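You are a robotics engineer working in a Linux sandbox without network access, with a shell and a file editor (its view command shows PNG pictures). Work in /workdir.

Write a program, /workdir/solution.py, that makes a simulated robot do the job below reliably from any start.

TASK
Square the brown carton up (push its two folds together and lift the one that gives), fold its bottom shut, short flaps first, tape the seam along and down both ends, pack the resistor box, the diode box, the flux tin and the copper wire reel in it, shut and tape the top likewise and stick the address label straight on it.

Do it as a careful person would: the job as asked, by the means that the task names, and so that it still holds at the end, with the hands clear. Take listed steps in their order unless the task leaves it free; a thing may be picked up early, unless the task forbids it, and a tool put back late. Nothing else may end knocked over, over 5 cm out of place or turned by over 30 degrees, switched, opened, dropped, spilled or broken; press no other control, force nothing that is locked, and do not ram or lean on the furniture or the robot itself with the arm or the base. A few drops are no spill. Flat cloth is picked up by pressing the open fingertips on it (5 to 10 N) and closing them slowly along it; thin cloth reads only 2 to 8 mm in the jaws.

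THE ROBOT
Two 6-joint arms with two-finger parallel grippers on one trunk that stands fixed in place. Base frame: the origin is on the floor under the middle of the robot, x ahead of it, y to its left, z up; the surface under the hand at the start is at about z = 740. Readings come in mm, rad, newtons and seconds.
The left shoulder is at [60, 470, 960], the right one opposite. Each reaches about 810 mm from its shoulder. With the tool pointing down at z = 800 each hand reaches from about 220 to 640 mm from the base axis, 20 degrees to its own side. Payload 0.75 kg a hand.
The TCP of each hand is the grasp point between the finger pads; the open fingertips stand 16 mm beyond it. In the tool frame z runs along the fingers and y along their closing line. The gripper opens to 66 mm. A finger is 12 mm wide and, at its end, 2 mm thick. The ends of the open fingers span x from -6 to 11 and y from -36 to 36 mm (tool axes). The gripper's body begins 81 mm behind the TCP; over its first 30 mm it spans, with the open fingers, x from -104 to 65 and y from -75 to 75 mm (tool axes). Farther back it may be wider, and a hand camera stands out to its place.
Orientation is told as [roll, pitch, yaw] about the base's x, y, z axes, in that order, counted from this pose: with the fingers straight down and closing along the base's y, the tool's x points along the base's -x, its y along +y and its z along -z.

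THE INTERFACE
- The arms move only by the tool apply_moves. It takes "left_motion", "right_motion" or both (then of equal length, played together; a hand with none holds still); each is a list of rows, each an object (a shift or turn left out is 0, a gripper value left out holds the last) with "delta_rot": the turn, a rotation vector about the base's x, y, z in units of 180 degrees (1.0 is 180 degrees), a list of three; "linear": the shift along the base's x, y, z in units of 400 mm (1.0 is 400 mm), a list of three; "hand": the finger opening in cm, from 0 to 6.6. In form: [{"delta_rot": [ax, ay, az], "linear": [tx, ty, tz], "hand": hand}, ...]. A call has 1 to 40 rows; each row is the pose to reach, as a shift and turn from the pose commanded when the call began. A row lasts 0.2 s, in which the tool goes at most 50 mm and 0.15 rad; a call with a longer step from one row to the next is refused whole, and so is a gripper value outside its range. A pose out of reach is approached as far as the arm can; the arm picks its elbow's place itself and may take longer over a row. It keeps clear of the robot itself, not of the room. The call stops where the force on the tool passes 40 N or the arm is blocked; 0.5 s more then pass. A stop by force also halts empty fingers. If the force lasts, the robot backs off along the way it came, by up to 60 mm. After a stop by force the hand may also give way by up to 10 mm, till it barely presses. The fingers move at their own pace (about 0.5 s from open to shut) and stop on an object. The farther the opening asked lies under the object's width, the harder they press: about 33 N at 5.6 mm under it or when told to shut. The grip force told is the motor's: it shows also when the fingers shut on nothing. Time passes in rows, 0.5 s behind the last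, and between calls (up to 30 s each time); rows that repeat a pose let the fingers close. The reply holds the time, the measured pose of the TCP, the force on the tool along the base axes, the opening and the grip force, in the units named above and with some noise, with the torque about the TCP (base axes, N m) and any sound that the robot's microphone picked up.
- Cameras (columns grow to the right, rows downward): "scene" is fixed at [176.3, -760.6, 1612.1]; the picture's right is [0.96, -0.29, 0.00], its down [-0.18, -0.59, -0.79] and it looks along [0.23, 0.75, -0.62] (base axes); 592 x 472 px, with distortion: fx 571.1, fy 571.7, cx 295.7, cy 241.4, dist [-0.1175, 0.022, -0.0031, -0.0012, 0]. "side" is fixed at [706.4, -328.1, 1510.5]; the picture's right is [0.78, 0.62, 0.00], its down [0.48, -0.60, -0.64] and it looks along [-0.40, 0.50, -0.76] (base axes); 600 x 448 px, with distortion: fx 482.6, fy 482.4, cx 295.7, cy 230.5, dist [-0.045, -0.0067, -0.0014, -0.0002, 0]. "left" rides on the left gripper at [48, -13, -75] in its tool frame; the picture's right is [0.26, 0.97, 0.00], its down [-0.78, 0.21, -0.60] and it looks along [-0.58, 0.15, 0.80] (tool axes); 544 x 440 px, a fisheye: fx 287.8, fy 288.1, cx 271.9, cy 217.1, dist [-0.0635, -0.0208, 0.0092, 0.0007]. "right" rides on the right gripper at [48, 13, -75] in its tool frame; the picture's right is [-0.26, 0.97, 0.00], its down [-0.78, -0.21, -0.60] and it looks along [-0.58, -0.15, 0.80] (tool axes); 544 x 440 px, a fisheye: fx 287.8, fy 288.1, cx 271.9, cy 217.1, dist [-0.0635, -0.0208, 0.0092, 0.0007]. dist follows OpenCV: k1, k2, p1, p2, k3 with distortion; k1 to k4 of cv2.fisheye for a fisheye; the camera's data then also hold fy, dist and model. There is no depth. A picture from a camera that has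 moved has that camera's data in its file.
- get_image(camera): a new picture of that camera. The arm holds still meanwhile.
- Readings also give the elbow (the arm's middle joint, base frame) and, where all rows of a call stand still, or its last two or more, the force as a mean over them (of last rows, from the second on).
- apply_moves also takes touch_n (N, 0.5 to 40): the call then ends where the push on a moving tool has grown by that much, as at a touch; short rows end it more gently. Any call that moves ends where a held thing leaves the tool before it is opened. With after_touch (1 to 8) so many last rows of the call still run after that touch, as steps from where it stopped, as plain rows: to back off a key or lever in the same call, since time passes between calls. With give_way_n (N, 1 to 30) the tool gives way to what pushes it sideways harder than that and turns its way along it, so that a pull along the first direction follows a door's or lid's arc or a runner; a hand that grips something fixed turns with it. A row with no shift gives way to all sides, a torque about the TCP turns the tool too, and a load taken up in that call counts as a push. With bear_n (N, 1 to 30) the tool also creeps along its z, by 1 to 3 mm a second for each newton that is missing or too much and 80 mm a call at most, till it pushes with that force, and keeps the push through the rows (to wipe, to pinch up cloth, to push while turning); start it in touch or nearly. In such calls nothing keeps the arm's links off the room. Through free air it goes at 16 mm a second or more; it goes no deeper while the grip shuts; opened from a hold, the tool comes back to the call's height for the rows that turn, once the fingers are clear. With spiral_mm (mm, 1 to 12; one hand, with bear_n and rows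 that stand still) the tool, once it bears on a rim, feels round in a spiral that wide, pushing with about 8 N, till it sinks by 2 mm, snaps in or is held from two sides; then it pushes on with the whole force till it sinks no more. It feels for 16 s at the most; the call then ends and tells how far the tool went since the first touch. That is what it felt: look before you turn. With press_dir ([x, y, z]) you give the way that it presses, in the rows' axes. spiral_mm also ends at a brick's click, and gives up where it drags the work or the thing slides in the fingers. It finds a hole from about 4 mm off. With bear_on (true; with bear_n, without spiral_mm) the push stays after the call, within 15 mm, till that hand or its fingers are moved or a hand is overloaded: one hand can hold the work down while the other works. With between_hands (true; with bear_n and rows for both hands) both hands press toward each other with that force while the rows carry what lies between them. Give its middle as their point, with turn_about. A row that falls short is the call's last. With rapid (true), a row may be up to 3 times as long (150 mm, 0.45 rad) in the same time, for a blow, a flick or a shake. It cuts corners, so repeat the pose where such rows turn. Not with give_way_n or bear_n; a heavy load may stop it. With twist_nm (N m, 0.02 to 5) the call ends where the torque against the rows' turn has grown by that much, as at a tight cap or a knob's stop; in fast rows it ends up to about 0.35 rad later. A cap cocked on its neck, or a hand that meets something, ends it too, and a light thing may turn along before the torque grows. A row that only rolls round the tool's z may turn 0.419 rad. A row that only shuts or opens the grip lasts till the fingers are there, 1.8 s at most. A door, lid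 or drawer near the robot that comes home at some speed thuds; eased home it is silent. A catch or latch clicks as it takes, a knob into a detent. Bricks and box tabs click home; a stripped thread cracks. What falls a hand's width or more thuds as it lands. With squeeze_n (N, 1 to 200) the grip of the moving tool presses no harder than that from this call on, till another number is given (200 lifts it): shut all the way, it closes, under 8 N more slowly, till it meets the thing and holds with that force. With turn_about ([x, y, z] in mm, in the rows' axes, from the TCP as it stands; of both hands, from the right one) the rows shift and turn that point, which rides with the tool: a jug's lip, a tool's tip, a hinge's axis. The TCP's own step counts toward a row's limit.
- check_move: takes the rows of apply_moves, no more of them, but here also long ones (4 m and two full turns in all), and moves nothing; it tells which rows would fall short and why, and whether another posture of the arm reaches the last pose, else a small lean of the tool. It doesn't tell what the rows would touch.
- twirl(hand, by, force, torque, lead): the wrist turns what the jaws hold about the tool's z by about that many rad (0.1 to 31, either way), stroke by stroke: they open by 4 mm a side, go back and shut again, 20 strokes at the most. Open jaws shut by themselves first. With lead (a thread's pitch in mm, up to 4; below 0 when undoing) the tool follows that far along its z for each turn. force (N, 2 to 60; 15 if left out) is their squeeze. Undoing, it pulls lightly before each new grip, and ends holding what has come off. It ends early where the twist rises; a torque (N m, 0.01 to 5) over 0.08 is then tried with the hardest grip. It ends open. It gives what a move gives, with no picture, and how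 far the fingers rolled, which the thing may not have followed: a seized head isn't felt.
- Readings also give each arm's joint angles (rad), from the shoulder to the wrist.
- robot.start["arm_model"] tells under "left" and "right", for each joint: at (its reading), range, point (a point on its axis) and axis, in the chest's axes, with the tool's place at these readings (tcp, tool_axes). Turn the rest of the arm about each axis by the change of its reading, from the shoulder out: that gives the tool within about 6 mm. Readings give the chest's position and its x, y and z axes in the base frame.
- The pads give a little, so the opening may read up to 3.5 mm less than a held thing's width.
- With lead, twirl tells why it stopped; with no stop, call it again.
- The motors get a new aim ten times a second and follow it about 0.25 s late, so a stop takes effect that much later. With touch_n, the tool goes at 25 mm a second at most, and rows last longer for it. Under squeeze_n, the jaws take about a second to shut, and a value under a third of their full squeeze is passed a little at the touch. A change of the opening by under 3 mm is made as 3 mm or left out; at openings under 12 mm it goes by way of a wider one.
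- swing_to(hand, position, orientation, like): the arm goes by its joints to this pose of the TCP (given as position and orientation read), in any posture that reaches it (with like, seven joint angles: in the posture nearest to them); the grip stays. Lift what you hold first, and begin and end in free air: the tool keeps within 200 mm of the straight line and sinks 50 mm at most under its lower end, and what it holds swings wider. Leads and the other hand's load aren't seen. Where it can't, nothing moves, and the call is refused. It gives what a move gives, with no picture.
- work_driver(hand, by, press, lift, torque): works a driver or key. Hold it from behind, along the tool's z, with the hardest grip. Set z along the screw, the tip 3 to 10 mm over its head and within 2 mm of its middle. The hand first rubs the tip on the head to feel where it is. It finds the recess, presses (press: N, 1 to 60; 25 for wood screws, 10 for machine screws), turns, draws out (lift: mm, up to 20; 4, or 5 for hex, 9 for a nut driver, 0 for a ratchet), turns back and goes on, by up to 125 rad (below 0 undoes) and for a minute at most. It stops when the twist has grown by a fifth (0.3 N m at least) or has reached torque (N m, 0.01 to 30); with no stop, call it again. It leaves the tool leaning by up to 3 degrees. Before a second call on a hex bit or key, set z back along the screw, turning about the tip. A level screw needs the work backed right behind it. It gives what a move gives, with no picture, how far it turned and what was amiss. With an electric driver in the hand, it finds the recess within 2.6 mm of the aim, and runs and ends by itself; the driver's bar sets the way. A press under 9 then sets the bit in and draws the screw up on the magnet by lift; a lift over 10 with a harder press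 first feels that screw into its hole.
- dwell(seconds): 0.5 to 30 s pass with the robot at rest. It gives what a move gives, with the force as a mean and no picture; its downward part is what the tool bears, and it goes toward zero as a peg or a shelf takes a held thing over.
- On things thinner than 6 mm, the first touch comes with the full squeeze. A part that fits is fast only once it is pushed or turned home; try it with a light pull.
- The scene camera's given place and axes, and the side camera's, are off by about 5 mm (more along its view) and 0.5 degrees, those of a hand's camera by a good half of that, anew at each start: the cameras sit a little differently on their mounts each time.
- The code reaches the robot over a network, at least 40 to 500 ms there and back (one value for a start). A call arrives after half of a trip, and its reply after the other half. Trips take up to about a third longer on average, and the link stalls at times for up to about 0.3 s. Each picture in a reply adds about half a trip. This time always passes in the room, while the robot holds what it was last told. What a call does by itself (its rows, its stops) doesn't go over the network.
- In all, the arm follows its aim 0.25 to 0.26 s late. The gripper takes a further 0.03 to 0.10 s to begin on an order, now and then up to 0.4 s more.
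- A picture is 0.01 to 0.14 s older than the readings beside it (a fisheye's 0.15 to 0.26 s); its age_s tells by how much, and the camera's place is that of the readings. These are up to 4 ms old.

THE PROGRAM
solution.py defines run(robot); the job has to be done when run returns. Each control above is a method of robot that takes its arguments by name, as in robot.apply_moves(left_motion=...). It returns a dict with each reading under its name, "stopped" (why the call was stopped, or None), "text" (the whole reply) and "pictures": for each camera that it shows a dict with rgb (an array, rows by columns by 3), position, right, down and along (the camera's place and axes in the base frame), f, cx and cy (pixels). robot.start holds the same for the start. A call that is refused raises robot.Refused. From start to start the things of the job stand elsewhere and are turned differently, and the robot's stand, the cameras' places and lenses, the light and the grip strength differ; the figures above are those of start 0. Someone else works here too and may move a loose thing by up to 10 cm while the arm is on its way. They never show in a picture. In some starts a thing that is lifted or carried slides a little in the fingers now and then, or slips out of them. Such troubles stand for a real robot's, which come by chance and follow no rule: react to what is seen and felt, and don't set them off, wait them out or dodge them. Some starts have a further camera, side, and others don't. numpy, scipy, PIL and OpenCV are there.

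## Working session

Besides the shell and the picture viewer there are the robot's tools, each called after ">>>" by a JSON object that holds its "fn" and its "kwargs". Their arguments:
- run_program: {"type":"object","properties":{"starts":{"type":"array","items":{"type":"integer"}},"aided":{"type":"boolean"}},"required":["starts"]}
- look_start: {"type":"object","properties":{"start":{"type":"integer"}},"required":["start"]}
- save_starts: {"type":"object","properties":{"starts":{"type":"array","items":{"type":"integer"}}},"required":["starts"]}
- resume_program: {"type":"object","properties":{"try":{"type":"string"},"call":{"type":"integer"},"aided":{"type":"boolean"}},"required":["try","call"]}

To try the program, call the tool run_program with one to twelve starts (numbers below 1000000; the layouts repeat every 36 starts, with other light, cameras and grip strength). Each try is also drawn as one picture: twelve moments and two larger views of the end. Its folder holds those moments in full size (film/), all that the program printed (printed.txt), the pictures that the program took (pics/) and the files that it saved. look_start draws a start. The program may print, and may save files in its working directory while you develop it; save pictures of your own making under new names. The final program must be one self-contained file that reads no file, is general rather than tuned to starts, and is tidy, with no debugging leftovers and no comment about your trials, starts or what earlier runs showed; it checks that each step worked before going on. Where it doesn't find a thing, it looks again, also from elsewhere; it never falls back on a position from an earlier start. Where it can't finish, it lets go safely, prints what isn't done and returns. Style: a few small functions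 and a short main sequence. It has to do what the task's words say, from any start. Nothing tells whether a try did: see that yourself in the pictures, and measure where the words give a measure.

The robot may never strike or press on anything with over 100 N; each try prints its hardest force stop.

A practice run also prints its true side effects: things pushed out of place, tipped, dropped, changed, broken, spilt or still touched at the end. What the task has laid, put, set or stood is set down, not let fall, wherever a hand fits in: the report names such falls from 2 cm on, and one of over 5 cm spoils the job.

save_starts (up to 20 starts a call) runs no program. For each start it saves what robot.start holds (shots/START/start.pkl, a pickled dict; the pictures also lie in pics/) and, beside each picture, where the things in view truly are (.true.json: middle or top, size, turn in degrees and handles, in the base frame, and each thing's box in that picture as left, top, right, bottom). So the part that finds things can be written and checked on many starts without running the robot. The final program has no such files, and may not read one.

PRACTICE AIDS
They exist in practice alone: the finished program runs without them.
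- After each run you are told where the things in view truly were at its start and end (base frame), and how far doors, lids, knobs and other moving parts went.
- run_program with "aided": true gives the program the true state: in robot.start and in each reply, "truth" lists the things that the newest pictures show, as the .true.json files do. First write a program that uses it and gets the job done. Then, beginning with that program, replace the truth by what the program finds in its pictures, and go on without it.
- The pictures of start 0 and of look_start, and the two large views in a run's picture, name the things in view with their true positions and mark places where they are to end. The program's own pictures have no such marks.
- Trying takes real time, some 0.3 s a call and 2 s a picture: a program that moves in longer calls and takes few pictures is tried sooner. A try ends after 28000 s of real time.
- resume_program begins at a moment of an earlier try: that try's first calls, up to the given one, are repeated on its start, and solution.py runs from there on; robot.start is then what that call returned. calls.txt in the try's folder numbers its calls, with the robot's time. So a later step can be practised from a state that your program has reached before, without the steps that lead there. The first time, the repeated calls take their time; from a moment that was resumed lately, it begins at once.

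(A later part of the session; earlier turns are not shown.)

View /workdir/runs/122_start4007/film.png

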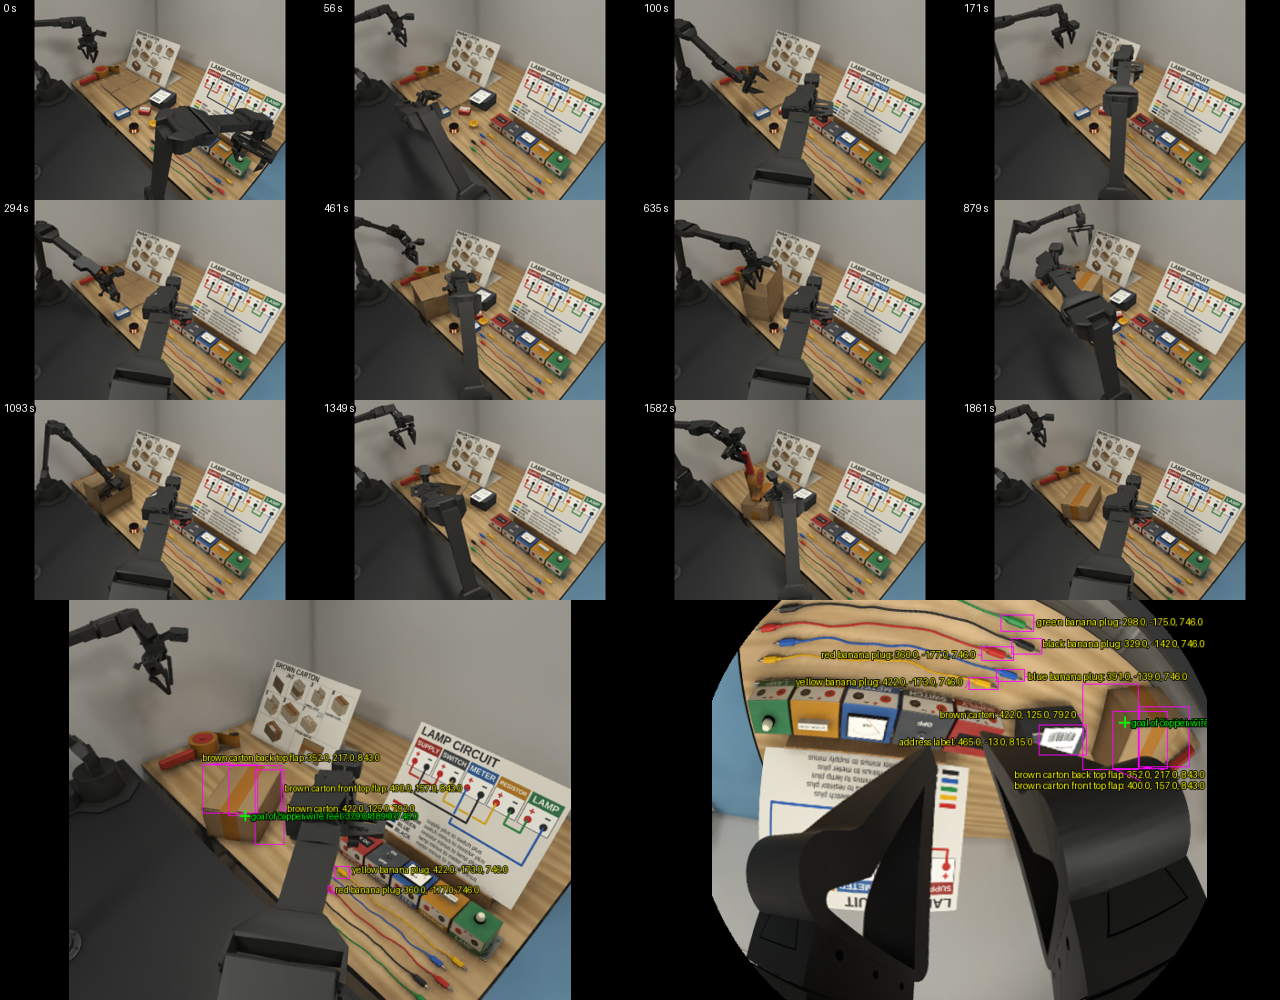

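```bash
cd /workdir; cat runs/122_start4007/printed.txt; tail -60 runs/122_start4007/calls.txt | cut -c1-200; ls runs/122_start4007 runs/122_start4007/pics | tail -30
```

```text
move the resistor box out of the way: stopped in row 4 (left hand): the held thing left the tool; the commanded pose is now the measured one
stick the label on: stopped in row 15 (right hand): the arm was blocked (hand on something outside); the commanded pose is now the measured one
stick the label on: stopped in row 14 (right hand): the arm was blocked (hand on something outside); the commanded pose is now the measured one
stick the label on: stopped in row 14 (right hand): the arm was blocked (hand on something outside); the commanded pose is now the measured one
stick the label on: stopped in row 13 (right hand): the arm was blocked (hand on something outside); the commanded pose is now the measured one
Not done: stick the label on, and all that comes after it.
896 1770.2 s get_image
897 1771.5 s dwell
898 1771.6 s get_image
899 1774.8 s apply_moves
900 1775.9 s dwell
901 1776.0 s get_image
902 1777.7 s apply_moves
903 1778.9 s dwell
904 1779.0 s get_image
905 1781.5 s apply_moves
906 1784.6 s apply_moves
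907 1787.5 s swing_to
908 1789.2 s apply_moves
909 1790.2 s apply_moves
910 1791.3 s apply_moves
911 1793.0 s apply_moves
912 1794.0 s apply_moves
913 1796.1 s apply_moves
914 1797.2 s apply_moves
915 1798.6 s apply_moves
916 1801.9 s apply_moves
917 1802.8 s swing_to
918 1803.6 s swing_to
919 1804.5 s swing_to
920 1805.3 s swing_to
921 1807.0 s apply_moves
922 1809.9 s apply_moves
923 1811.4 s apply_moves
924 1813.9 s swing_to
925 1816.2 s apply_moves
926 1818.5 s apply_moves
927 1819.6 s dwell
928 1819.8 s get_image
929 1821.0 s dwell
930 1821.2 s get_image
931 1824.4 s apply_moves
932 1825.5 s dwell
933 1825.7 s get_image
934 1827.4 s apply_moves
935 1828.5 s dwell
936 1828.6 s get_image
937 1831.1 s apply_moves
938 1833.4 s apply_moves
939 1836.4 s swing_to
940 1837.9 s apply_moves
941 1838.9 s apply_moves
942 1840.6 s apply_moves
943 1842.7 s apply_moves
944 1844.1 s apply_moves
945 1847.4 s apply_moves
946 1848.2 s swing_to
947 1849.1 s swing_to
948 1850.0 s swing_to
949 1850.8 s swing_to
950 1852.2 s apply_moves
951 1855.1 s apply_moves
952 1856.4 s apply_moves
953 1859.1 s swing_to
954 1860.0 s swing_to
955 1860.8 s swing_to
898_left.json
898_left.png
900_right.json
900_right.png
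903_right.json
903_right.png
929_left.json
929_left.png
931_right.json
931_right.png
934_right.json
934_right.png
937_right.json
937_right.png
959_left.json
959_left.png
961_right.json
961_right.png
964_right.json
964_right.png
967_right.json
967_right.png
991_left.json
991_left.png
993_right.json
993_right.png
996_right.json
996_right.png
999_right.json
999_right.png
```

```bash
cd /workdir; grep -n "^def \|^class \|^# " solution.py
```

```text
21:class Setback(Exception):
25:class Unfinished(Exception):
29:# ---------------------------------------------------------------- geometry
31:def vec(*values):
35:def norm(v):
39:def sin(angle):
43:def cos(angle):
47:def turn(axis, angle):
51:def turn_between(a, b):
55:def aim(heading, tilt, spin=0):
60:def at(point, R, local=TIP):
65:def raised(pose, dz):
72:def blend(a, b, t):
76:def steps_between(a, b, mm, rad):
80:class Place:
99:# ---------------------------------------------------------------- the arms' model
106:# How far each joint sags per N m of weight, and how far friction makes it trail.
110:# Balls (x, y, z, radius) that cover the gripper's body and cameras, in the tool frame.
118:def chain(hand, q):
129:def forward(hand, q):
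133:def inverse(hand, pose, bend=1):
147:def within_reach(hand, pose, reach=602):
153:def leeway(q):
158:def weight_torques(hand, q):
167:def hand_balls(pose, width=OPEN):
173:def arm_balls(hand, q):
181:# ---------------------------------------------------------------- free paths
183:# Blocks (middle, axes, half sizes) to travel clear of: all that lies on the table or on the
184:# robot's plate, the wall on the left, the leaning cards, the robot's rear frame and bases.
192:def clearance(balls, blocks):
197:def joint_path(knots, step):
202:def route(room, start, goal):
226:# ---------------------------------------------------------------- moving the arms
228:class Arm:
357:class Rig:
437:# ---------------------------------------------------------------- the hand cameras
439:class View:
470:def photograph(arm):
476:def features(view):
486:def matches(views):
501:# How far off an arm's joints and its camera's place and axes are expected to be.
505:def fit_errors(views):
528:# Tool poses (x, y, z, heading, tilt, spin) that show the table in many postures of each arm.
539:# ---------------------------------------------------------------- the shapes of the things
543:# For each flap: the outward normal of its wall, and how far out and up its hinge is.
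545:# How the standing carton is turned in each of its other ways to lie.
549:def carton_at(p, yaw, **shape):
557:def beside(box, hand):
563:def carton_plates(shape):
584:def edges_of(blocks):
589:def block_of(thing):
596:def outline(good, margin):
606:# Balls that cover the tape gun when it lies face up.
611:def gun_axes(angle):
616:def hanging(angle, slid=(0, 0, 0)):
621:# ---------------------------------------------------------------- what pictures show
624:# Colours as hues() tells them, less the table's, and how much each of the three values may differ.
632:def blurred(image, sigma):
636:def sample(image, pixels):
644:def hues(view):
650:def blind_spots(views):
657:def table_colour(views, blind):
663:def prepare(view, blind, table):
674:def tint_maps(view, tint, wanted):
681:def on_edges(view, pieces, level):
689:# ---------------------------------------------------------------- patterns, and where they fit
691:def strokes(ends, count=8):
698:def rectangle(x, y, z, half_x, half_y):
703:def circle(x, y, z, radius, first=0, last=360, count=24):
709:def good_patterns(name):
732:# The tape gun from above: its handle, the roll on its hub, and the roller.
738:# The gun when it has fallen on its face: the plate hides most of the roll.
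743:# The gun from below, as the hand that holds it sees it: the end of its plate, the handle and the roll.
752:def tipped_gun(pitch):
765:def pattern_score(pattern, views, place):
780:def best_of(score, ways, level, count):
785:def search(score, ways, step, rounds):
798:def round_about(way, spread, count):
802:def placed(points, ways, z):
809:def in_hand(points, ways):
815:def locate(pattern, views, low, high, yaws, least=0.7, **shape):
825:def locate_good(name, views, low, high, floor):
833:def fit_good(g, name, views):
837:def fit_packed(g, name, views):
841:def fit_label(g, views):
845:def fit_stuck(g, views):
850:def fit_gun(g, views):
861:def fit_grip(g, view):
870:# ---------------------------------------------------------------- fitting the carton
872:def in_sight(eye, pieces, blocks):
881:def shares(ends):
890:def carton_score(box, views, doubt=0.0):
904:def merit(box, views, level=3, doubt=0.0):
908:def align(box, views, spread, count, rounds):
914:def refine(expected, views):
937:def fit_carton(g, views):
949:# Spots that the tape has to cover, in the shut carton's frame, each with the normal of its face.
954:def tape_seen(box, views):
967:# ---------------------------------------------------------------- looking for things
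972:def viewpoint(arm, point, distance, heading, tilt):
983:def look(arm):
987:def looks(g, sights):
998:def first_found(name, fit, attempts):
1006:def survey(g):
1014:def find_good(g, name, arm=None):
1020:def find_goods(g):
1025:def unpacked(g):
1032:def find_label(g):
1042:def find_stuck_label(g):
1047:def find_gun(g):
1055:def find_gun_in_hand(g):
1061:def find_carton(g):
1072:def untaped(g):
1083:# ---------------------------------------------------------------- steps that check themselves
1085:def require(condition, complaint):
1090:def withdraw(g):
1101:def release(g):
1116:def step(name, tries=4):
1132:def calibrate(g):
1148:# ---------------------------------------------------------------- the goods
1150:def grasp(good, heading, tilt):
1157:def behind(pose):
1162:def fixtures(g):
1167:def obstacles(g, name):
1171:def best_grasp(hand, good, blocks):
1186:def slide(arm, start, end, force):
1196:def draw_out(g, name):
1208:def straddle(arm, pose):
1221:def pick(g, arm, name):
1245:def set_down(arm, pose, above):
1255:def put_good_back(g):
1263:def flat_spot(g):
1268:def in_the_way(g, points):
1275:def is_awkward(g, name):
1281:def parking_spot(g, hands, good, toward, others):
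1299:def park(g, name, toward=None):
1315:def find_things(g):
1322:def clear_table(g):
1333:# ---------------------------------------------------------------- squaring up
1335:def drag(g, flat, goal):
1346:def lay_ready(g):
1356:def fold_cage(floor, hand, y, z, tilt=30, heading=85, grip=9.5):
1363:def cage_folds(g, floor):
1392:def press_folds(g, floors, lift, shear, force, left_tilt=30):
1403:def pop(g, floors):
1412:def overfold(g, floor):
1430:def square_up(g):
1441:def stand_up(g, grip, slant, goal, swivel):
1466:# ---------------------------------------------------------------- folding the flaps
1468:def on_flap(box, flap, angle, off, R, radius, aside=0):
1476:def fold(g, station, start, end, width):
1485:def expect(g, **flaps):
1489:def clamp(g, arm):
1501:def unclamp(g, arm):
1507:def crease(g, flap, seconds=5):
1527:def stand_on_top(g):
1535:def push_shorts_singly(g):
1557:def push_shorts(g, box):
1568:def fold_shorts(g):
1580:def fold_longs(g):
1594:# ---------------------------------------------------------------- moving the carton about
1596:def on_wall(hand, box, roll, lean, inward):
1602:def squeeze(g, box, force):
1606:def sidestep(box, y, yaw):
1612:def shove(g, box, goal):
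1624:def steer(g, box, goal):
1639:def sweep(g, box, goal, wall, side):
1652:def nudge(g, box, way):
1667:def line_up(g):
1683:def tip_over(g):
1712:def stand_on_bottom(g):
1719:# ---------------------------------------------------------------- packing
1722:def splay(g):
1740:def haul(g, y, yaw):
1747:# Each good's place along the carton, out of the short flaps' sweep, and the long wall that it goes to.
1751:def pack(g, name):
1761:def pack_goods(g):
1773:def pack_all(g):
1780:# ---------------------------------------------------------------- taping
1782:def hold_down(g, box):
1793:def gun_arc(gun):
1801:def round_gun(g):
1806:def room_to_raise(g, gun):
1813:def roomy_spot(g, gun):
1824:def gun_move(g, gun, lower):
1835:def reach_gun(g):
1854:def take_gun(g):
1878:def put_gun_back(g):
1906:def is_home(g):
1914:def return_gun(g):
1922:def roll_tape(g, box):
1970:def tape(g):
1989:def shut(g):
1995:# ---------------------------------------------------------------- the label
1997:def label_pose(label, back=0, x=0, z=0):
2003:def take_label(g, label):
2013:def lay_label(g, spot):
2033:def stick_label(g):
2042:# ---------------------------------------------------------------- the job
2048:def run(robot):
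```

```bash
cd /workdir; sed -n 1,436p solution.py
```

```text
"""Square up, pack, tape and label a carton with two arms and their hand cameras.

Lengths are in mm, forces in N, joint angles in rad and all other angles in degrees.
A pose is a pair (position of the TCP, rotation matrix of the tool) in the base frame.
"""
import contextlib
import itertools

import cv2
import numpy as np
from scipy.spatial.transform import Rotation

HANDS = LEFT, RIGHT = 'left', 'right'
X, Y, Z = np.eye(3)
TABLE = 740.0
DOWN = np.diag([-1.0, 1.0, -1.0])
TIP = np.array([0.0, 0.0, 16.0])
OPEN = 66


class Setback(Exception):
    """A move was stopped or a check failed; the step may be tried again."""


class Unfinished(Exception):
    """A step has failed for good."""


# ---------------------------------------------------------------- geometry

def vec(*values):
    return np.array(values, float)


def norm(v):
    return np.linalg.norm(v, axis=-1)


def sin(angle):
    return np.sin(np.radians(angle))


def cos(angle):
    return np.cos(np.radians(angle))


def turn(axis, angle):
    return cv2.Rodrigues(axis * np.radians(angle))[0]


def turn_between(a, b):
    return Rotation.from_matrix(b @ a.T).as_rotvec()


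def aim(heading, tilt, spin=0):
    """The tool leaning from straight down toward a heading, then spun about its fingers."""
    return turn(Z, heading) @ turn(Y, -tilt) @ DOWN @ turn(Z, spin)


def at(point, R, local=TIP):
    """The pose that puts a point of the tool, by default its tip, on a point of the room."""
    return vec(*point) - R @ local, R


def raised(pose, dz):
    """A pose, or each pose of a station, moved up."""
    if isinstance(pose, dict):
        return {hand: raised(one, dz) for hand, one in pose.items()}
    return pose[0] + dz * Z, pose[1]


def blend(a, b, t):
    return a[0] + (b[0] - a[0]) * t, cv2.Rodrigues(turn_between(a[1], b[1]) * t)[0] @ a[1]


def steps_between(a, b, mm, rad):
    return int(np.ceil(max(1, norm(b[0] - a[0]) / mm, norm(turn_between(a[1], b[1])) / rad)))


class Place:
    """The frame of a thing on the table: its middle, its heading and its shape values."""

    def __init__(self, p, yaw, **shape):
        self.p, self.yaw, self.R, self.shape = vec(*p), yaw, turn(Z, yaw), shape

    def point(self, x, y, z):
        return self.p + self.R @ (x, y, z)

    def pose(self, point, R, local=TIP):
        return at(self.point(*point), self.R @ R, local)

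    def local(self, point):
        return (point - self.p) @ self.R

    def shifted(self, x=0, y=0, z=0, **shape):
        return Place(self.point(x, y, z), self.yaw, **{**self.shape, **shape})


# ---------------------------------------------------------------- the arms' model

SIDE = {LEFT: 1, RIGHT: -1}
SHOULDER = {LEFT: vec(60, 470, 960), RIGHT: vec(60, -470, 960)}
UPPER_ARM, FOREARM, WRIST_TO_TCP = vec(60, 0, 300), 300.0, 199.7
LOW = vec(-3.054, -1.815, 0.035, -3.054, -1.833, -3.054)
HIGH = vec(3.054, 1.222, 3.107, 3.054, 2.199, 3.054)
# How far each joint sags per N m of weight, and how far friction makes it trail.
SAG = vec(0, 3.6, 1.5, 12, 8, 0) / 1000
TRAIL, TRAIL_PER_NM = vec(2.4, 5, 5, 3, 3.5, 2) / 1000, vec(0, 2, 1.3, 0, 0, 0) / 1000
STIFFNESS = vec(130, 260, 260, 60, 60, 30)
# Balls (x, y, z, radius) that cover the gripper's body and cameras, in the tool frame.
BODY = np.array([(-8, y, -91, 22) for y in (-60, -30, 0, 30, 60)]
                + [(x, y, -91, 16) for x in (-25, 12) for y in (-62, 62)]
                + [(55, 0, -85, 24), (30, 0, -95, 20), (-95, 0, -118, 32), (-55, 0, -118, 18),
                   (0, 0, -130, 35), (0, 0, -165, 35)], float)
FINGER = np.array([(3, 1, 12, 5), (3, 2, -5, 9), (0, 5, -28, 15), (0, 4, -55, 24)], float)


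def chain(hand, q):
    """Joint axes, points on them, and the pose, for joint angles q."""
    deg = np.degrees(q) * vec(-SIDE[hand], 1, 1, -SIDE[hand], 1, -SIDE[hand])
    frames = list(itertools.accumulate(map(turn, (Z, Y, Y, Z, Y, Z), deg), np.matmul))
    axes = [F[:, 1] if k in (1, 2, 4) else -SIDE[hand] * F[:, 2] for k, F in enumerate(frames)]
    elbow = SHOULDER[hand] + frames[1] @ UPPER_ARM
    wrist = elbow + frames[2][:, 2] * FOREARM
    points = [SHOULDER[hand]] * 2 + [elbow] + [wrist] * 3
    return np.array(axes), np.array(points), wrist + frames[5][:, 2] * WRIST_TO_TCP, frames[5]


def forward(hand, q):
    return chain(hand, q)[2:]


def inverse(hand, pose, bend=1):
    """Joint angles for a pose, with the wrist bent the way that the sign of bend tells."""
    w = pose[0] - pose[1][:, 2] * WRIST_TO_TCP - SHOULDER[hand]
    heading, out, upper = np.arctan2(w[1], w[0]), norm(w[:2]), norm(UPPER_ARM)
    inner = (upper ** 2 + w @ w - FOREARM ** 2) / (2 * upper * norm(w))
    lean = np.arctan2(out, w[2]) - np.arccos(min(inner, 1))
    q2 = lean - np.arctan2(UPPER_ARM[0], UPPER_ARM[2])
    q3 = (np.arctan2(out - upper * np.sin(lean), w[2] - upper * np.cos(lean)) - q2) % (2 * np.pi)
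    M = (turn(Z, np.degrees(heading)) @ turn(Y, np.degrees(q2 + q3))).T @ pose[1]
    b, s = np.copysign(1, bend), -SIDE[hand]
    return vec(s * heading, q2, q3, s * np.arctan2(b * M[1, 2], b * M[0, 2]),
               b * np.arccos(np.clip(M[2, 2], -1, 1)), s * np.arctan2(b * M[2, 1], -b * M[2, 0]))


def within_reach(hand, pose, reach=602):
    """The pose, drawn toward the shoulder if the arm would be stretched out for it."""
    out = pose[0] - pose[1][:, 2] * WRIST_TO_TCP - SHOULDER[hand]
    return pose[0] - out * max(0, 1 - reach / norm(out)), pose[1]


def leeway(q):
    """How far joint angles are from their limits, a straight elbow and a straight wrist."""
    return min((q - LOW).min(), (HIGH - q).min(), q[2] - 0.3, abs(q[4]) - 0.15)


def weight_torques(hand, q):
    axes, points, _, R = chain(hand, q)
    elbow, wrist = points[2:4]
    masses = ((0.8, 0.3 * points[0] + 0.7 * elbow, 1), (0.7, (elbow + wrist) / 2, 2),
              (0.8, wrist + R @ (-8, 0, 91), 4))
    return sum(-9.81e-3 * kg * np.cross(axes, centre - points)[:, 2] * (np.arange(6) <= last)
               for kg, centre, last in masses)


def hand_balls(pose, width=OPEN):
    finger = FINGER + (0, width / 2, 0, 0)
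    balls = np.vstack([BODY, finger, finger * (1, -1, 1, 1)])
    return np.c_[pose[0] + balls[:, :3] @ pose[1].T, balls[:, 3]]


def arm_balls(hand, q):
    axes, points, p, R = chain(hand, q)
    upper = points[2] - points[0]
    corner = points[0] + 0.96 * upper - 0.19 * np.cross(axes[1], upper)
    links = np.vstack([np.linspace(points[3], points[2], 7), corner, (corner + points[0]) / 2])
    return np.vstack([hand_balls((p, R)), np.c_[links, np.full(len(links), 40)]])


# ---------------------------------------------------------------- free paths

# Blocks (middle, axes, half sizes) to travel clear of: all that lies on the table or on the
# robot's plate, the wall on the left, the leaning cards, the robot's rear frame and bases.
CARDS = vec(760, 0, 800), turn(Y, 20), vec(100, 900, 280)
ROOM = [(vec(400, 0, 700), np.eye(3), vec(900, 900, 135)), (vec(0, 740, 900), np.eye(3), vec(900, 100, 900)),
        CARDS, (vec(-215, 0, 900), np.eye(3), vec(100, 300, 900))]
REST = {LEFT: at((330, 430, 1080), aim(-30, 15)), RIGHT: at((290, -300, 1030), aim(35, 25))}
BASES = [(p - 55 * Z, np.eye(3), vec(70, 70, 90)) for p in SHOULDER.values()]


def clearance(balls, blocks):
    return min(((norm(np.maximum(abs((balls[:, :3] - p) @ R) - half, 0)) - balls[:, 3]).min()
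                for p, R, half in blocks), default=np.inf)


def joint_path(knots, step):
    return np.vstack([np.linspace(a, b, int(abs(b - a).max() / step) + 2)[1:]
                      for a, b in zip(knots, knots[1:])])


def route(room, start, goal):
    """Knots in joint space from start to goal, bent where room(q) tells of too little clearance."""
    def cost(knots):
        return sum(max(0, min(25, *(r - 3 + 40 * abs(q - e).max() for e, r in ends)) - room(q)) ** 2
                   for q in joint_path(knots, 0.1))

    ends, rng = [(start, room(start)), (goal, room(goal))], np.random.default_rng(0)
    best = straight = np.linspace(start, goal, 5)
    lowest = cost(best)
    for _ in range(300):
        if lowest < 10:
            break
        trial = best.copy()
        trial[1:4] += np.outer(rng.integers(0, 2, 3), rng.normal(0, rng.choice((0.05, 0.15, 0.3)), 6))
        price = cost(trial)
        if price < lowest:
            best, lowest = trial, price
    for joints, share in itertools.product((*np.eye(6), np.ones(6)), (1, 0.7, 0.4)):
        trial = best - share * joints * (best - straight)
        if abs(trial - best).max() > 0.01 and cost(trial) <= max(lowest, 10):
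            best = trial
    return best


# ---------------------------------------------------------------- moving the arms

class Arm:
    """One arm. Its goals are true poses; what it is told makes up for offsets, sag and friction."""

    def __init__(self, rig, hand):
        self.rig, self.hand = rig, hand
        self.offsets, self.mount, self.blind, self.table = np.zeros(6), np.zeros(6), None, None
        self.heading, self.learned = np.zeros(6), np.zeros((2, 6))
        self.push, self.lever, self.weight = np.zeros(3), TIP, 0
        self.goal, self.q, self.told = self.pose(), self.joints(), self.reading()

    def read(self, name):
        return self.rig.last[f'{self.hand}_{name}']

    def reading(self):
        return vec(*self.read('position')), Rotation.from_euler('xyz', self.read('orientation')).as_matrix() @ DOWN

    def joints(self):
        return np.delete(self.read('joint angles'), 2)

    def width(self):
        return self.read('gripper_width')

    def pose(self):
        (p, R), q = self.reading(), self.joints()
        (p0, R0), (p1, R1) = forward(self.hand, q), forward(self.hand, q + self.offsets)
        return p + p1 - p0, R1 @ R0.T @ R

    def tip(self, local=TIP):
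        p, R = self.pose()
        return p + R @ local

    def error(self):
        """The way to the goal: mm, and rad as mm on a lever of 200."""
        p, R = self.pose()
        return np.r_[self.goal[0] - p, 200 * turn_between(R, self.goal[1])]

    def order(self, pose):
        """Take a pose as the goal and work out what the motors have to be told for it."""
        pose = within_reach(self.hand, pose)
        q = inverse(self.hand, pose, self.q[4])
        self.heading = np.clip(self.heading + (q - self.q) / 0.004, -1, 1)
        self.learned *= np.exp(-abs(q - self.q).max())
        self.q, self.goal, load = q, pose, weight_torques(self.hand, q)
        axes, points, p, R = chain(self.hand, q)
        work = (np.cross(axes, p + R @ self.lever - points) @ self.push
                + np.cross(axes, p + R @ TIP - points)[:, 2] * self.weight)
        lead = (work / 1000 / STIFFNESS - SAG * load + self.heading * (TRAIL + TRAIL_PER_NM * abs(load))
                + (self.learned[0] * (1 - self.heading) + self.learned[1] * (1 + self.heading)) / 2)
        p1, R1 = forward(self.hand, q - self.offsets + lead)
        return pose[0] + p1 - p, R1 @ R.T @ pose[1]

    def learn(self):
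        """Move the edges of each joint's friction band by the error that is left."""
        axes, points, p, _ = chain(self.hand, self.q)
        J = np.vstack([np.cross(axes, p - points).T, 200 * axes.T])
        miss = J.T @ np.linalg.solve(J @ J.T + 400 * np.eye(6), self.error())
        for j in np.flatnonzero(abs(miss) > 0.0015):
            edge, before = int(miss[j] > 0), self.heading[j]
            self.heading[j] = np.sign(miss[j])
            if before * self.heading[j] > 0.5:
                self.learned[:, j] += miss[j]
            else:
                self.learned[edge, j] += miss[j] / 2
                self.learned[1 - edge, j] += miss[j] * abs(before)
        self.learned = np.clip(self.learned, -0.04, 0.04)

    def swing(self, pose, bend):
        """Go by the joints, which also makes the commanded pose known."""
        self.q, self.heading = inverse(self.hand, pose, bend), np.zeros(6)
        p, R = self.order(pose)
        self.rig.call('swing_to', hand=self.hand, position=list(p), like=list(np.insert(self.q, 2, 0)),
                      orientation=list(Rotation.from_matrix(R @ DOWN).as_euler('xyz')))
        self.told = p, R

    def anchor(self):
        """Stop pushing and take the place where the hand stands as its goal."""
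        self.push, self.learned = np.zeros(3), np.zeros((2, 6))
        try:
            self.swing(self.pose(), self.joints()[4])
        except Setback:
            self.told = self.reading()

    def go(self, *poses, push=None, exact=False, **options):
        if push is not None:
            self.push = vec(*push)
        self.rig.move({self.hand: poses}, **options)
        if exact:
            self.rig.settle(self.hand)

    def shift(self, x=0, y=0, z=0, **options):
        self.go((self.goal[0] + (x, y, z), self.goal[1]), **options)

    def land(self, pose, push):
        """Come down in small steps and press. Returns how far over the pose a high surface has made it stay."""
        for up in (11, 7, 3):
            self.go(raised(pose, up), mm=4)
            if self.error()[2] < -4:
                break
        up = max(0, up - self.error()[2] - 4.5)
        self.go(raised(pose, up), push=push, mm=4, hold=1)
        return up

    def rise(self, height, local=TIP):
        higher = raised(self.goal, max(1, height - self.tip(local)[2]))
        self.go(within_reach(self.hand, higher, 570), push=(0, 0, 0))

    def grip(self, width, hold=2):
        self.go(self.goal, width=width, hold=hold)

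    def gauge(self):
        """A function of joint angles: the clearance from the room, the carton, the other arm and the limits."""
        other, = (arm_balls(arm.hand, arm.q) for arm in self.rig.arms.values() if arm is not self)
        blocks = ROOM + self.rig.blocks

        def room(q):
            balls = arm_balls(self.hand, q)
            apart = norm(balls[:, None, :3] - other[:, :3]) - balls[:, None, 3] - other[:, 3]
            return min(clearance(balls, blocks), clearance(balls[:-2], BASES), apart.min(), 15 + 200 * leeway(q))
        return room

    def travel(self, pose, width=None, mm=46):
        """Go through free air."""
        self.push = np.zeros(3)
        goal = inverse(self.hand, pose, self.q[4])
        if abs(goal - self.q).max() > 0.001 or width and abs(width - self.width()) > 3:
            path = joint_path(route(self.gauge(), self.q, goal), 0.13)
            self.go(*[forward(self.hand, q) for q in path], width=width, mm=mm, rad=0.14)


class Rig:
    """Both arms, the newest readings and what is known of the things on the table."""

    def __init__(self, robot):
        self.robot, self.last = robot, dict(robot.start)
        self.arms = {hand: Arm(self, hand) for hand in HANDS}
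        self.left, self.right = self.arms.values()
        self.carton = self.seen = self.survey = self.label = self.taken = self.corner = None
        self.gun = self.gun_home = self.grip = None
        self.known, self.holding, self.sounds = {}, set(), ''

    @property
    def blocks(self):
        return [block_of(self.carton)] if self.carton else []

    def call(self, name, **arguments):
        try:
            self.last.update(getattr(self.robot, name)(**arguments))
        except self.robot.Refused as refusal:
            raise Setback(f'{name} was refused: {refusal}') from None
        self.sounds += ''.join(line for line in self.last['text'].split('\n') if 'heard' in line)

    def wait(self, seconds):
        self.call('dwell', seconds=seconds)

    def move(self, paths, width=None, mm=30, rad=0.11, hold=0):
        """Lead hands through their lists of poses together, at mm and rad a row."""
        arms = [self.arms[hand] for hand in paths]
        rows = [[arm.told for arm in arms]]
        for goals in zip(*paths.values()):
            legs = [(arm.goal, goal) for arm, goal in zip(arms, goals)]
            count = max(steps_between(*leg, mm, rad) for leg in legs)
            for i in range(1, count + 1):
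                jumps = list(zip(rows[-1], [arm.order(blend(*leg, i / count)) for arm, leg in zip(arms, legs)]))
                parts = max(steps_between(*jump, 48, 0.145) for jump in jumps)
                rows += [[blend(*jump, k / parts) for jump in jumps] for k in range(1, parts + 1)]
        rows = rows[1:] + rows[-1:] * hold
        for i in range(0, len(rows), 40):
            self.send(arms, rows[i:i + 40], width if isinstance(width, dict) else dict.fromkeys(paths, width))

    def send(self, arms, rows, widths):
        motions = {}
        for arm, poses in zip(arms, zip(*rows)):
            jaws = {} if widths[arm.hand] is None else {'hand': widths[arm.hand] / 10}
            motions[f'{arm.hand}_motion'] = [
                dict(linear=list((p - arm.told[0]) / 400), **jaws,
                     delta_rot=list(turn_between(arm.told[1], R) / np.pi)) for p, R in poses]
            arm.told = poses[-1]
        try:
            self.call('apply_moves', **motions)
            if self.last['stopped'] or 'out of reach' in self.last['text']:
                raise Setback(self.last['stopped'] or 'a pose was out of reach')
        except Setback:
            for arm in self.arms.values():
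                arm.anchor()
            raise

    def go(self, *stations, exact=False, **options):
        """Move one hand or both through stations, each given as {hand: pose}."""
        self.move({hand: [station[hand] for station in stations] for hand in stations[0]}, **options)
        if exact:
            self.settle(*stations[0])

    def travel(self, station, width=None):
        """Bring the hands of a station to their poses, and any other free hand to its rest."""
        for hand in sorted(set(HANDS) - self.holding, key=lambda hand: (hand in station, hand)):
            self.arms[hand].travel(station.get(hand, REST[hand]), width if hand in station else None)

    def settle(self, *hands):
        """Work off what friction has left of the way, in free air."""
        for allowed in (1.5, 1.8, 2.3, 3, 4, 5):
            errors = {hand: self.arms[hand].error() for hand in hands}
            off = [hand for hand, e in errors.items() if max(norm(e[:3]), norm(e[3:]) / 1.6) > allowed]
            if not off:
                return
            for hand in off:
                self.arms[hand].learn()
            self.move({hand: [self.arms[hand].goal] for hand in off}, hold=1)
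```

```bash
cd /workdir; sed -n 1995,2060p solution.py; sed -n 536,620p solution.py; sed -n 965,1200p solution.py
```

```text
# ---------------------------------------------------------------- the label

def label_pose(label, back=0, x=0, z=0):
    """The right hand's flat pinch on the free end of a label, at a slant to its length."""
    slant, tilt = label.shape['slant'], np.interp(z, (70, 100), (20, 10))
    return label.pose((x - 42 - back * cos(slant), -15 - back * sin(slant), z), turn(Y, tilt) @ aim(slant, 90, -90))


def take_label(g, label):
    g.travel({})
    g.right.swing(label_pose(label, 64, 0, 120), -1)
    g.right.go(label_pose(label, 53, 0, 15), width=24, exact=True)
    g.right.go(label_pose(label, 31, 0, 3), mm=6, exact=True)
    g.right.go(label_pose(label), mm=5, exact=True)
    g.right.grip(0)
    g.right.go(*[label_pose(label, 0, x, z) for x, z in ((-5, 8), (-12, 25), (-25, 50), (-40, 90), (-40, 130))], mm=6)


def lay_label(g, spot):
    """Lower the label till its far end sticks, hold that down, let go and press the near end."""
    def finger(x, z):
        return spot.pose((x, 0, z), aim(-80, 10))

    g.right.go(label_pose(spot, 0, 12, 95), label_pose(spot, 0, 12, 70), exact=True)
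    g.right.go(*[label_pose(spot, 0, x, z) for x, z in ((12, 55), (8, 40), (4, 25), (1, 12), (0, 8))], mm=4, hold=1)
    g.left.travel(finger(25, 100), 40)
    g.left.go(finger(25, 25), exact=True)
    g.left.go(finger(25, -2), push=(0, 0, -8), mm=5, hold=3)
    g.right.grip(12)
    g.right.go(label_pose(spot, 39, 0, 8), mm=4)
    g.right.go(label_pose(spot, 108, 0, 60), label_pose(spot, 135, 0, 140))
    g.left.go(finger(25, 15), finger(-35, 15), push=(0, 0, 0))
    g.left.go(finger(-35, -2), push=(0, 0, -8), mm=5, hold=3)
    g.left.go(finger(-35, 100), push=(0, 0, 0))
    g.right.swing(REST[RIGHT], 1)


@step('stick the label on')
def stick_label(g):
    box, label = find_carton(g), find_label(g)
    slant = min(45, np.interp(label.p[1], (-40, 40), (17, 45)) - label.yaw)
    take_label(g, label.shifted(slant=slant))
    lay_label(g, box.shifted(0, -32, 54, slant=slant))
    if abs(find_stuck_label(g).yaw - box.yaw) > 8:
        raise Unfinished('stick the label on straight')


# ---------------------------------------------------------------- the job

JOB = (calibrate, clear_table, square_up, stand_on_top, push_shorts_singly, shut, tip_over, stand_on_bottom,
       pack_all, shut, stick_label)


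def run(robot):
    g = Rig(robot)
    try:
        for arm in g.arms.values():
            arm.anchor()
        for stage in JOB:
            stage(g)
        g.travel({})
    except (Setback, Unfinished) as what:
        withdraw(g)
        print(f'Not done: {what}, and all that comes after it.')
           (260, 110, 940, -75, 40, -35), (280, 460, 1130, -15, 45, 110)]}


# ---------------------------------------------------------------- the shapes of the things

GOODS = {'resistor box': (84, 50, 30), 'diode box': (66, 44, 28), 'flux tin': (51, 51, 26),
         'copper wire reel': (52, 52, 32)}
# For each flap: the outward normal of its wall, and how far out and up its hinge is.
HINGES = {'near': (-X, 110, 47), 'far': (X, 110, 47), 'right': (-Y, 75, 51), 'left': (Y, 75, 51)}
# How the standing carton is turned in each of its other ways to lie.
LIES = {'standing': np.eye(3), 'on end': turn(Y, -90), 'lying': turn(Y, -90) @ turn(Z, -90)}


def carton_at(p, yaw, **shape):
    """The flaps' angles are those at its upper end; closed tells of the other end."""
    return Place(p, yaw, **{'lie': 'standing', 'shear': 90, 'closed': False, **dict.fromkeys(HINGES, 0), **shape})


FLAT_SHAPE = carton_at((0, 0, 0), 0, lie='lying', shear=2).shape


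def beside(box, hand):
    """The frame of a square carton that shares the long wall on this side with a sheared one."""
    shear = box.shape['shear']
    return box.shifted(SIDE[hand] * 75 * cos(shear), SIDE[hand] * 75 * (sin(shear) - 1))


def carton_plates(shape):
    """The walls and flaps as blocks (middle, axes, half sizes) in the carton's frame."""
    across, lie, plates = vec(cos(shape['shear']), sin(shape['shear']), 0), LIES[shape['lie']], []
    for flap, (outward, reach, height) in HINGES.items():
        if outward[0]:
            middle, along, half = outward * reach, across * outward[0], 75
        else:
            middle, along, half = across * reach * outward[1], -X * outward[1], 110
        normal = np.cross(along, Z)
        middle = middle + 2 * normal
        plates.append((middle, np.c_[along, Z, normal], vec(half, height, 2)))
        for end, angle in ((1, shape[flap]), (-1, 90 * shape['closed'])):
            R = turn(along, -end * angle) @ np.c_[along, Z, normal]
            plates.append((middle + end * (height * Z + 38 * R[:, 1]), R, vec(half - 1, 38, 2)))
    return [(lie @ p, lie @ R, half) for p, R, half in plates]


CORNERS = np.array(list(itertools.product((-1, 1), repeat=3)))
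EDGES = np.array([pair for pair in itertools.combinations(CORNERS, 2) if norm(pair[0] - pair[1]) == 2])


def edges_of(blocks):
    """The two ends of each edge of the blocks."""
    return np.vstack([p + EDGES * half @ R.T for p, R, half in blocks])


def block_of(thing):
    if 'size' in thing.shape:
        return thing.p, thing.R, vec(*thing.shape['size']) / 2
    corners = edges_of(carton_plates(thing.shape)).reshape(-1, 3)
    return thing.point(*(corners.max(0) + corners.min(0)) / 2), thing.R, np.ptp(corners, axis=0) / 2


def outline(good, margin):
    """Points round a good's footprint."""
    length, width, _ = good.shape['size']
    angles = np.arange(0, 360, 15)
    ring = np.c_[cos(angles), sin(angles), 0 * angles]
    if length > width:
        ring /= abs(ring).max(1, keepdims=True)
    return good.p + ring * (length / 2 + margin, width / 2 + margin, 0) @ good.R.T


# Balls that cover the tape gun when it lies face up.
GUN_BODY = vec((-140, -18, 0, 18), (-90, -18, 0, 18), (-40, -10, 0, 25), (39, 10, 0, 55), (100, -25, 0, 28),
               (142, -51, 0, 16))


def gun_axes(angle):
    """The gun's axes in the tool frame when it has swung by an angle in the jaws."""
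    return turn(Y, angle) @ DOWN


def hanging(angle, slid=(0, 0, 0)):
    """The grip on the gun: the angle that it has swung by, and its roller in the tool frame."""
    return angle, gun_axes(angle) @ (vec(234, -34, 0) + slid)




# ---------------------------------------------------------------- looking for things

CAMERA, CLEAR_SIGHT = vec(48, 0, -75), turn(Y, -14) @ Z


def viewpoint(arm, point, distance, heading, tilt):
    """A free pose, near the one wished for, whose camera has the point clear of the fingers."""
    room = arm.gauge()

    def pose(way):
        return at(point, aim(heading + way[0], tilt + way[1]), CAMERA + (distance + way[2]) * CLEAR_SIGHT)

    ways = itertools.product((0, -15, 15, -30, 30), (0, -10, 10, 20), (0, 50))
    return pose(max(ways, key=lambda way: min(room(inverse(arm.hand, pose(way))), 35) - norm(way) / 8))


def look(arm):
    return prepare(photograph(arm), arm.blind, arm.table)


def looks(g, sights):
    """Pictures of the free hands from their sights, and then from elsewhere, as long as asked for."""
    for shift in (0, 30, -30):
        hands = [hand for hand in sights if hand not in g.holding]
        for hand in hands:
            point, distance, heading, tilt = sights[hand]
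            pose = viewpoint(g.arms[hand], point, distance + abs(shift), heading + shift, tilt)
            g.arms[hand].travel(pose, OPEN)
        yield [look(g.arms[hand]) for hand in hands]


def first_found(name, fit, attempts):
    for views in attempts:
        place = fit(views)
        if place is not None:
            return place
    raise Setback(f'the {name} is not to be seen')


def survey(g):
    """Looks at the right part of the table; the last one serves as long as nothing is touched."""
    if g.survey:
        yield g.survey
    for g.survey in looks(g, {LEFT: (vec(480, 130, TABLE), 430, -50, 10), RIGHT: (vec(410, -20, TABLE), 380, 45, 0)}):
        yield g.survey


def find_good(g, name, arm=None):
    close = [[look(arm)]] if arm else []
    g.known[name] = first_found(name, lambda views: fit_good(g, name, views), itertools.chain(close, survey(g)))
    return g.known[name]


def find_goods(g):
    for name in g.known:
        find_good(g, name)


def unpacked(g):
    """Strike off the goods that are seen in the carton, and return the rest."""
    views = next(looks(g, {LEFT: (find_carton(g).point(0, 0, -20), 260, -40, 0)}))
    g.known = {name: good for name, good in g.known.items() if not fit_packed(g, name, views)}
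    return g.known


def find_label(g):
    """Look toward the label, and once more if it was not in the middle of the picture."""
    for _ in range(2):
        point = g.label.p if g.label else vec(555, 0, TABLE + 75)
        g.label = first_found('label', lambda views: fit_label(g, views), looks(g, {RIGHT: (point, 300, 45, 20)}))
        if norm(g.label.p - point) < 25:
            break
    return g.label


def find_stuck_label(g):
    sights = {LEFT: (g.carton.point(0, -30, 55), 270, -50, 0)}
    return first_found('label', lambda views: fit_stuck(g, views), looks(g, sights))


def find_gun(g):
    near = g.gun.p if g.gun else vec(450, 560, 770)
    asides = (-45, -30, 0), (100, -70, 0), (20, -170, 0)
    attempts = (looks(g, {LEFT: (near + aside, 330, 15, 5)}) for aside in asides)
    g.gun = first_found('tape gun', lambda views: fit_gun(g, views), itertools.chain.from_iterable(attempts))
    return g.gun


def find_gun_in_hand(g):
    views = (prepare(photograph(g.left), g.left.blind & False, g.left.table) for _ in range(2))
    g.grip = first_found('tape gun', lambda view: fit_grip(g, view), views)
    return g.grip


def find_carton(g):
    """Refine the carton as it is expected, unless it was seen and not touched since."""
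    if g.carton is None or g.carton is not g.seen:
        point = block_of(g.carton)[0] if g.carton else vec(450, 280, TABLE)
        flat = g.carton is None or g.carton.shape['shear'] < 10
        sights = {LEFT: (point, 430, -75, 5 if flat else 25), RIGHT: (point, 450 if flat else 400, 60, 32)}
        enough = (views for views in itertools.accumulate(looks(g, sights)) if len(views) > 1)
        g.carton = g.seen = first_found('carton', lambda views: fit_carton(g, views), enough)
    return g.carton


def untaped(g):
    """The spots of the seam, from the far wall to the near one, that no picture shows tape on."""
    box, bare = find_carton(g), np.ones(len(SEAM), bool)
    sights = {LEFT: (box.point(90, 0, 40), 270, box.yaw - 150, 25), RIGHT: (box.point(-90, 0, 40), 330, 45, 35)}
    for views in itertools.islice(looks(g, sights), 2):
        bare &= ~tape_seen(box, views)
        if not bare.any():
            break
    return np.flatnonzero(bare)


# ---------------------------------------------------------------- steps that check themselves

def require(condition, complaint):
    if not condition:
        raise Setback(complaint)


def withdraw(g):
    """Put back the tape gun or a good if one is held, let go of all else and lift both hands clear."""
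    for act in (put_gun_back, put_good_back, release, release):
        try:
            act(g)
            if act is release:
                return
        except Setback as why:
            print(f'while letting go: {why}')


def release(g):
    g.carton, g.survey = g.carton and g.carton.shifted(), None
    g.holding.clear()
    for arm in g.arms.values():
        arm.anchor()
        arm.weight = 0
        if arm.gauge()(arm.q) < 10:
            arm.grip(min(OPEN, arm.width() + 15))
            p, R = arm.goal
            arm.go((p - 35 * R[:, 2] + 5 * Z, R), (p - 50 * R[:, 2] + 60 * Z, R), mm=10)
        if arm.q[4] < 0:
            arm.rise(980)
            arm.swing(REST[arm.hand], 1)


def step(name, tries=4):
    """Make a function a step of the job, which is begun afresh after a setback."""
    def decorate(act):
        def attempt(g, *arguments):
            for _ in range(tries):
                try:
                    return act(g, *arguments)
                except Setback as why:
                    print(f'{name.format(*arguments)}: {why}')
                    withdraw(g)
            raise Unfinished(name.format(*arguments))
        return attempt
    return decorate


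@step('calibrate the arms')
def calibrate(g):
    views = []
    for hand, poses in CALIBRATION.items():
        for pose in poses:
            g.travel({hand: (vec(*pose[:3]), aim(*pose[3:]))}, OPEN)
            views.append(photograph(g.arms[hand]))
    errors, share = fit_errors(views)
    require(share > 0.25, 'the pictures do not agree')
    for arm, error in zip(g.arms.values(), errors):
        own = [view for view in views if view.hand == arm.hand]
        arm.offsets, arm.mount = np.split(error, 2)
        arm.blind = blind_spots(own)
        arm.table = table_colour(own, arm.blind)
        arm.anchor()


# ---------------------------------------------------------------- the goods

def grasp(good, heading, tilt):
    """The pose that takes a good from above, across its width, toward its far end."""
    length, width, height = good.shape['size']
    ahead = turn(Z, heading) @ ((length - width) / 3 + 5, 0, height / 2 - 14)
    return at(good.p + ahead, aim(heading, tilt))


def behind(pose):
    """Where the hand looks at what it is to take with this pose."""
    return pose[0] - 110 * pose[1][:, 2] + 10 * Z, pose[1]


def fixtures(g):
    """The label, with the space under it, and its feeder."""
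    return [block_of(g.label.shifted(x, 0, -38, size=size)) for x, size in ((0, (114, 76, 76)), (26, (120, 118, 76)))]


def obstacles(g, name):
    return [block_of(g.known[other]) for other in g.known if other != name] + fixtures(g) + g.blocks


def best_grasp(hand, good, blocks):
    """The clearance and the heading and tilt of the grasp that has the most room."""
    length, width, _ = good.shape['size']

    def room(heading, tilt):
        pose = grasp(good, heading, tilt)
        reach = min(leeway(inverse(hand, near)) for near in (pose, raised(pose, 110), behind(pose)))
        balls = np.vstack([hand_balls(pose, min(OPEN, width + 18)), hand_balls(behind(pose)) + (0, 0, 0, -10)])
        return min(clearance(balls, blocks), 12, 400 * reach - 24)

    headings = good.yaw + np.arange(0, 360, 180 if length > width else 15)
    ways = [(room(*way), *way) for way in itertools.product(headings, (12, 20, 28, 36))]
    return max(ways, key=lambda way: way[0] - abs(way[2] - 20) / 8)


def slide(arm, start, end, force):
    """Press the fingertips on a thing and slide it over the table."""
    way = end[0] - start[0]
    arm.rig.travel({arm.hand: raised(start, 105)}, 20)
    arm.go(raised(start, 20), exact=True)
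    up = arm.land(start, -force * Z)
    arm.go(raised(end, up), push=force * (0.4 * way / max(norm(way), 20) - Z), mm=8, rad=0.04, hold=1)
    arm.shift(z=100, push=(0, 0, 0))


def draw_out(g, name):
    """Slide a good away from the label if the open fingers would brush that."""
    good, label = g.known[name], g.label
    if max(best_grasp(hand, good, fixtures(g))[0] for hand in HANDS) < 4:
        top = good.point(0, 0, good.shape['size'][2] / 2 - 2)
```

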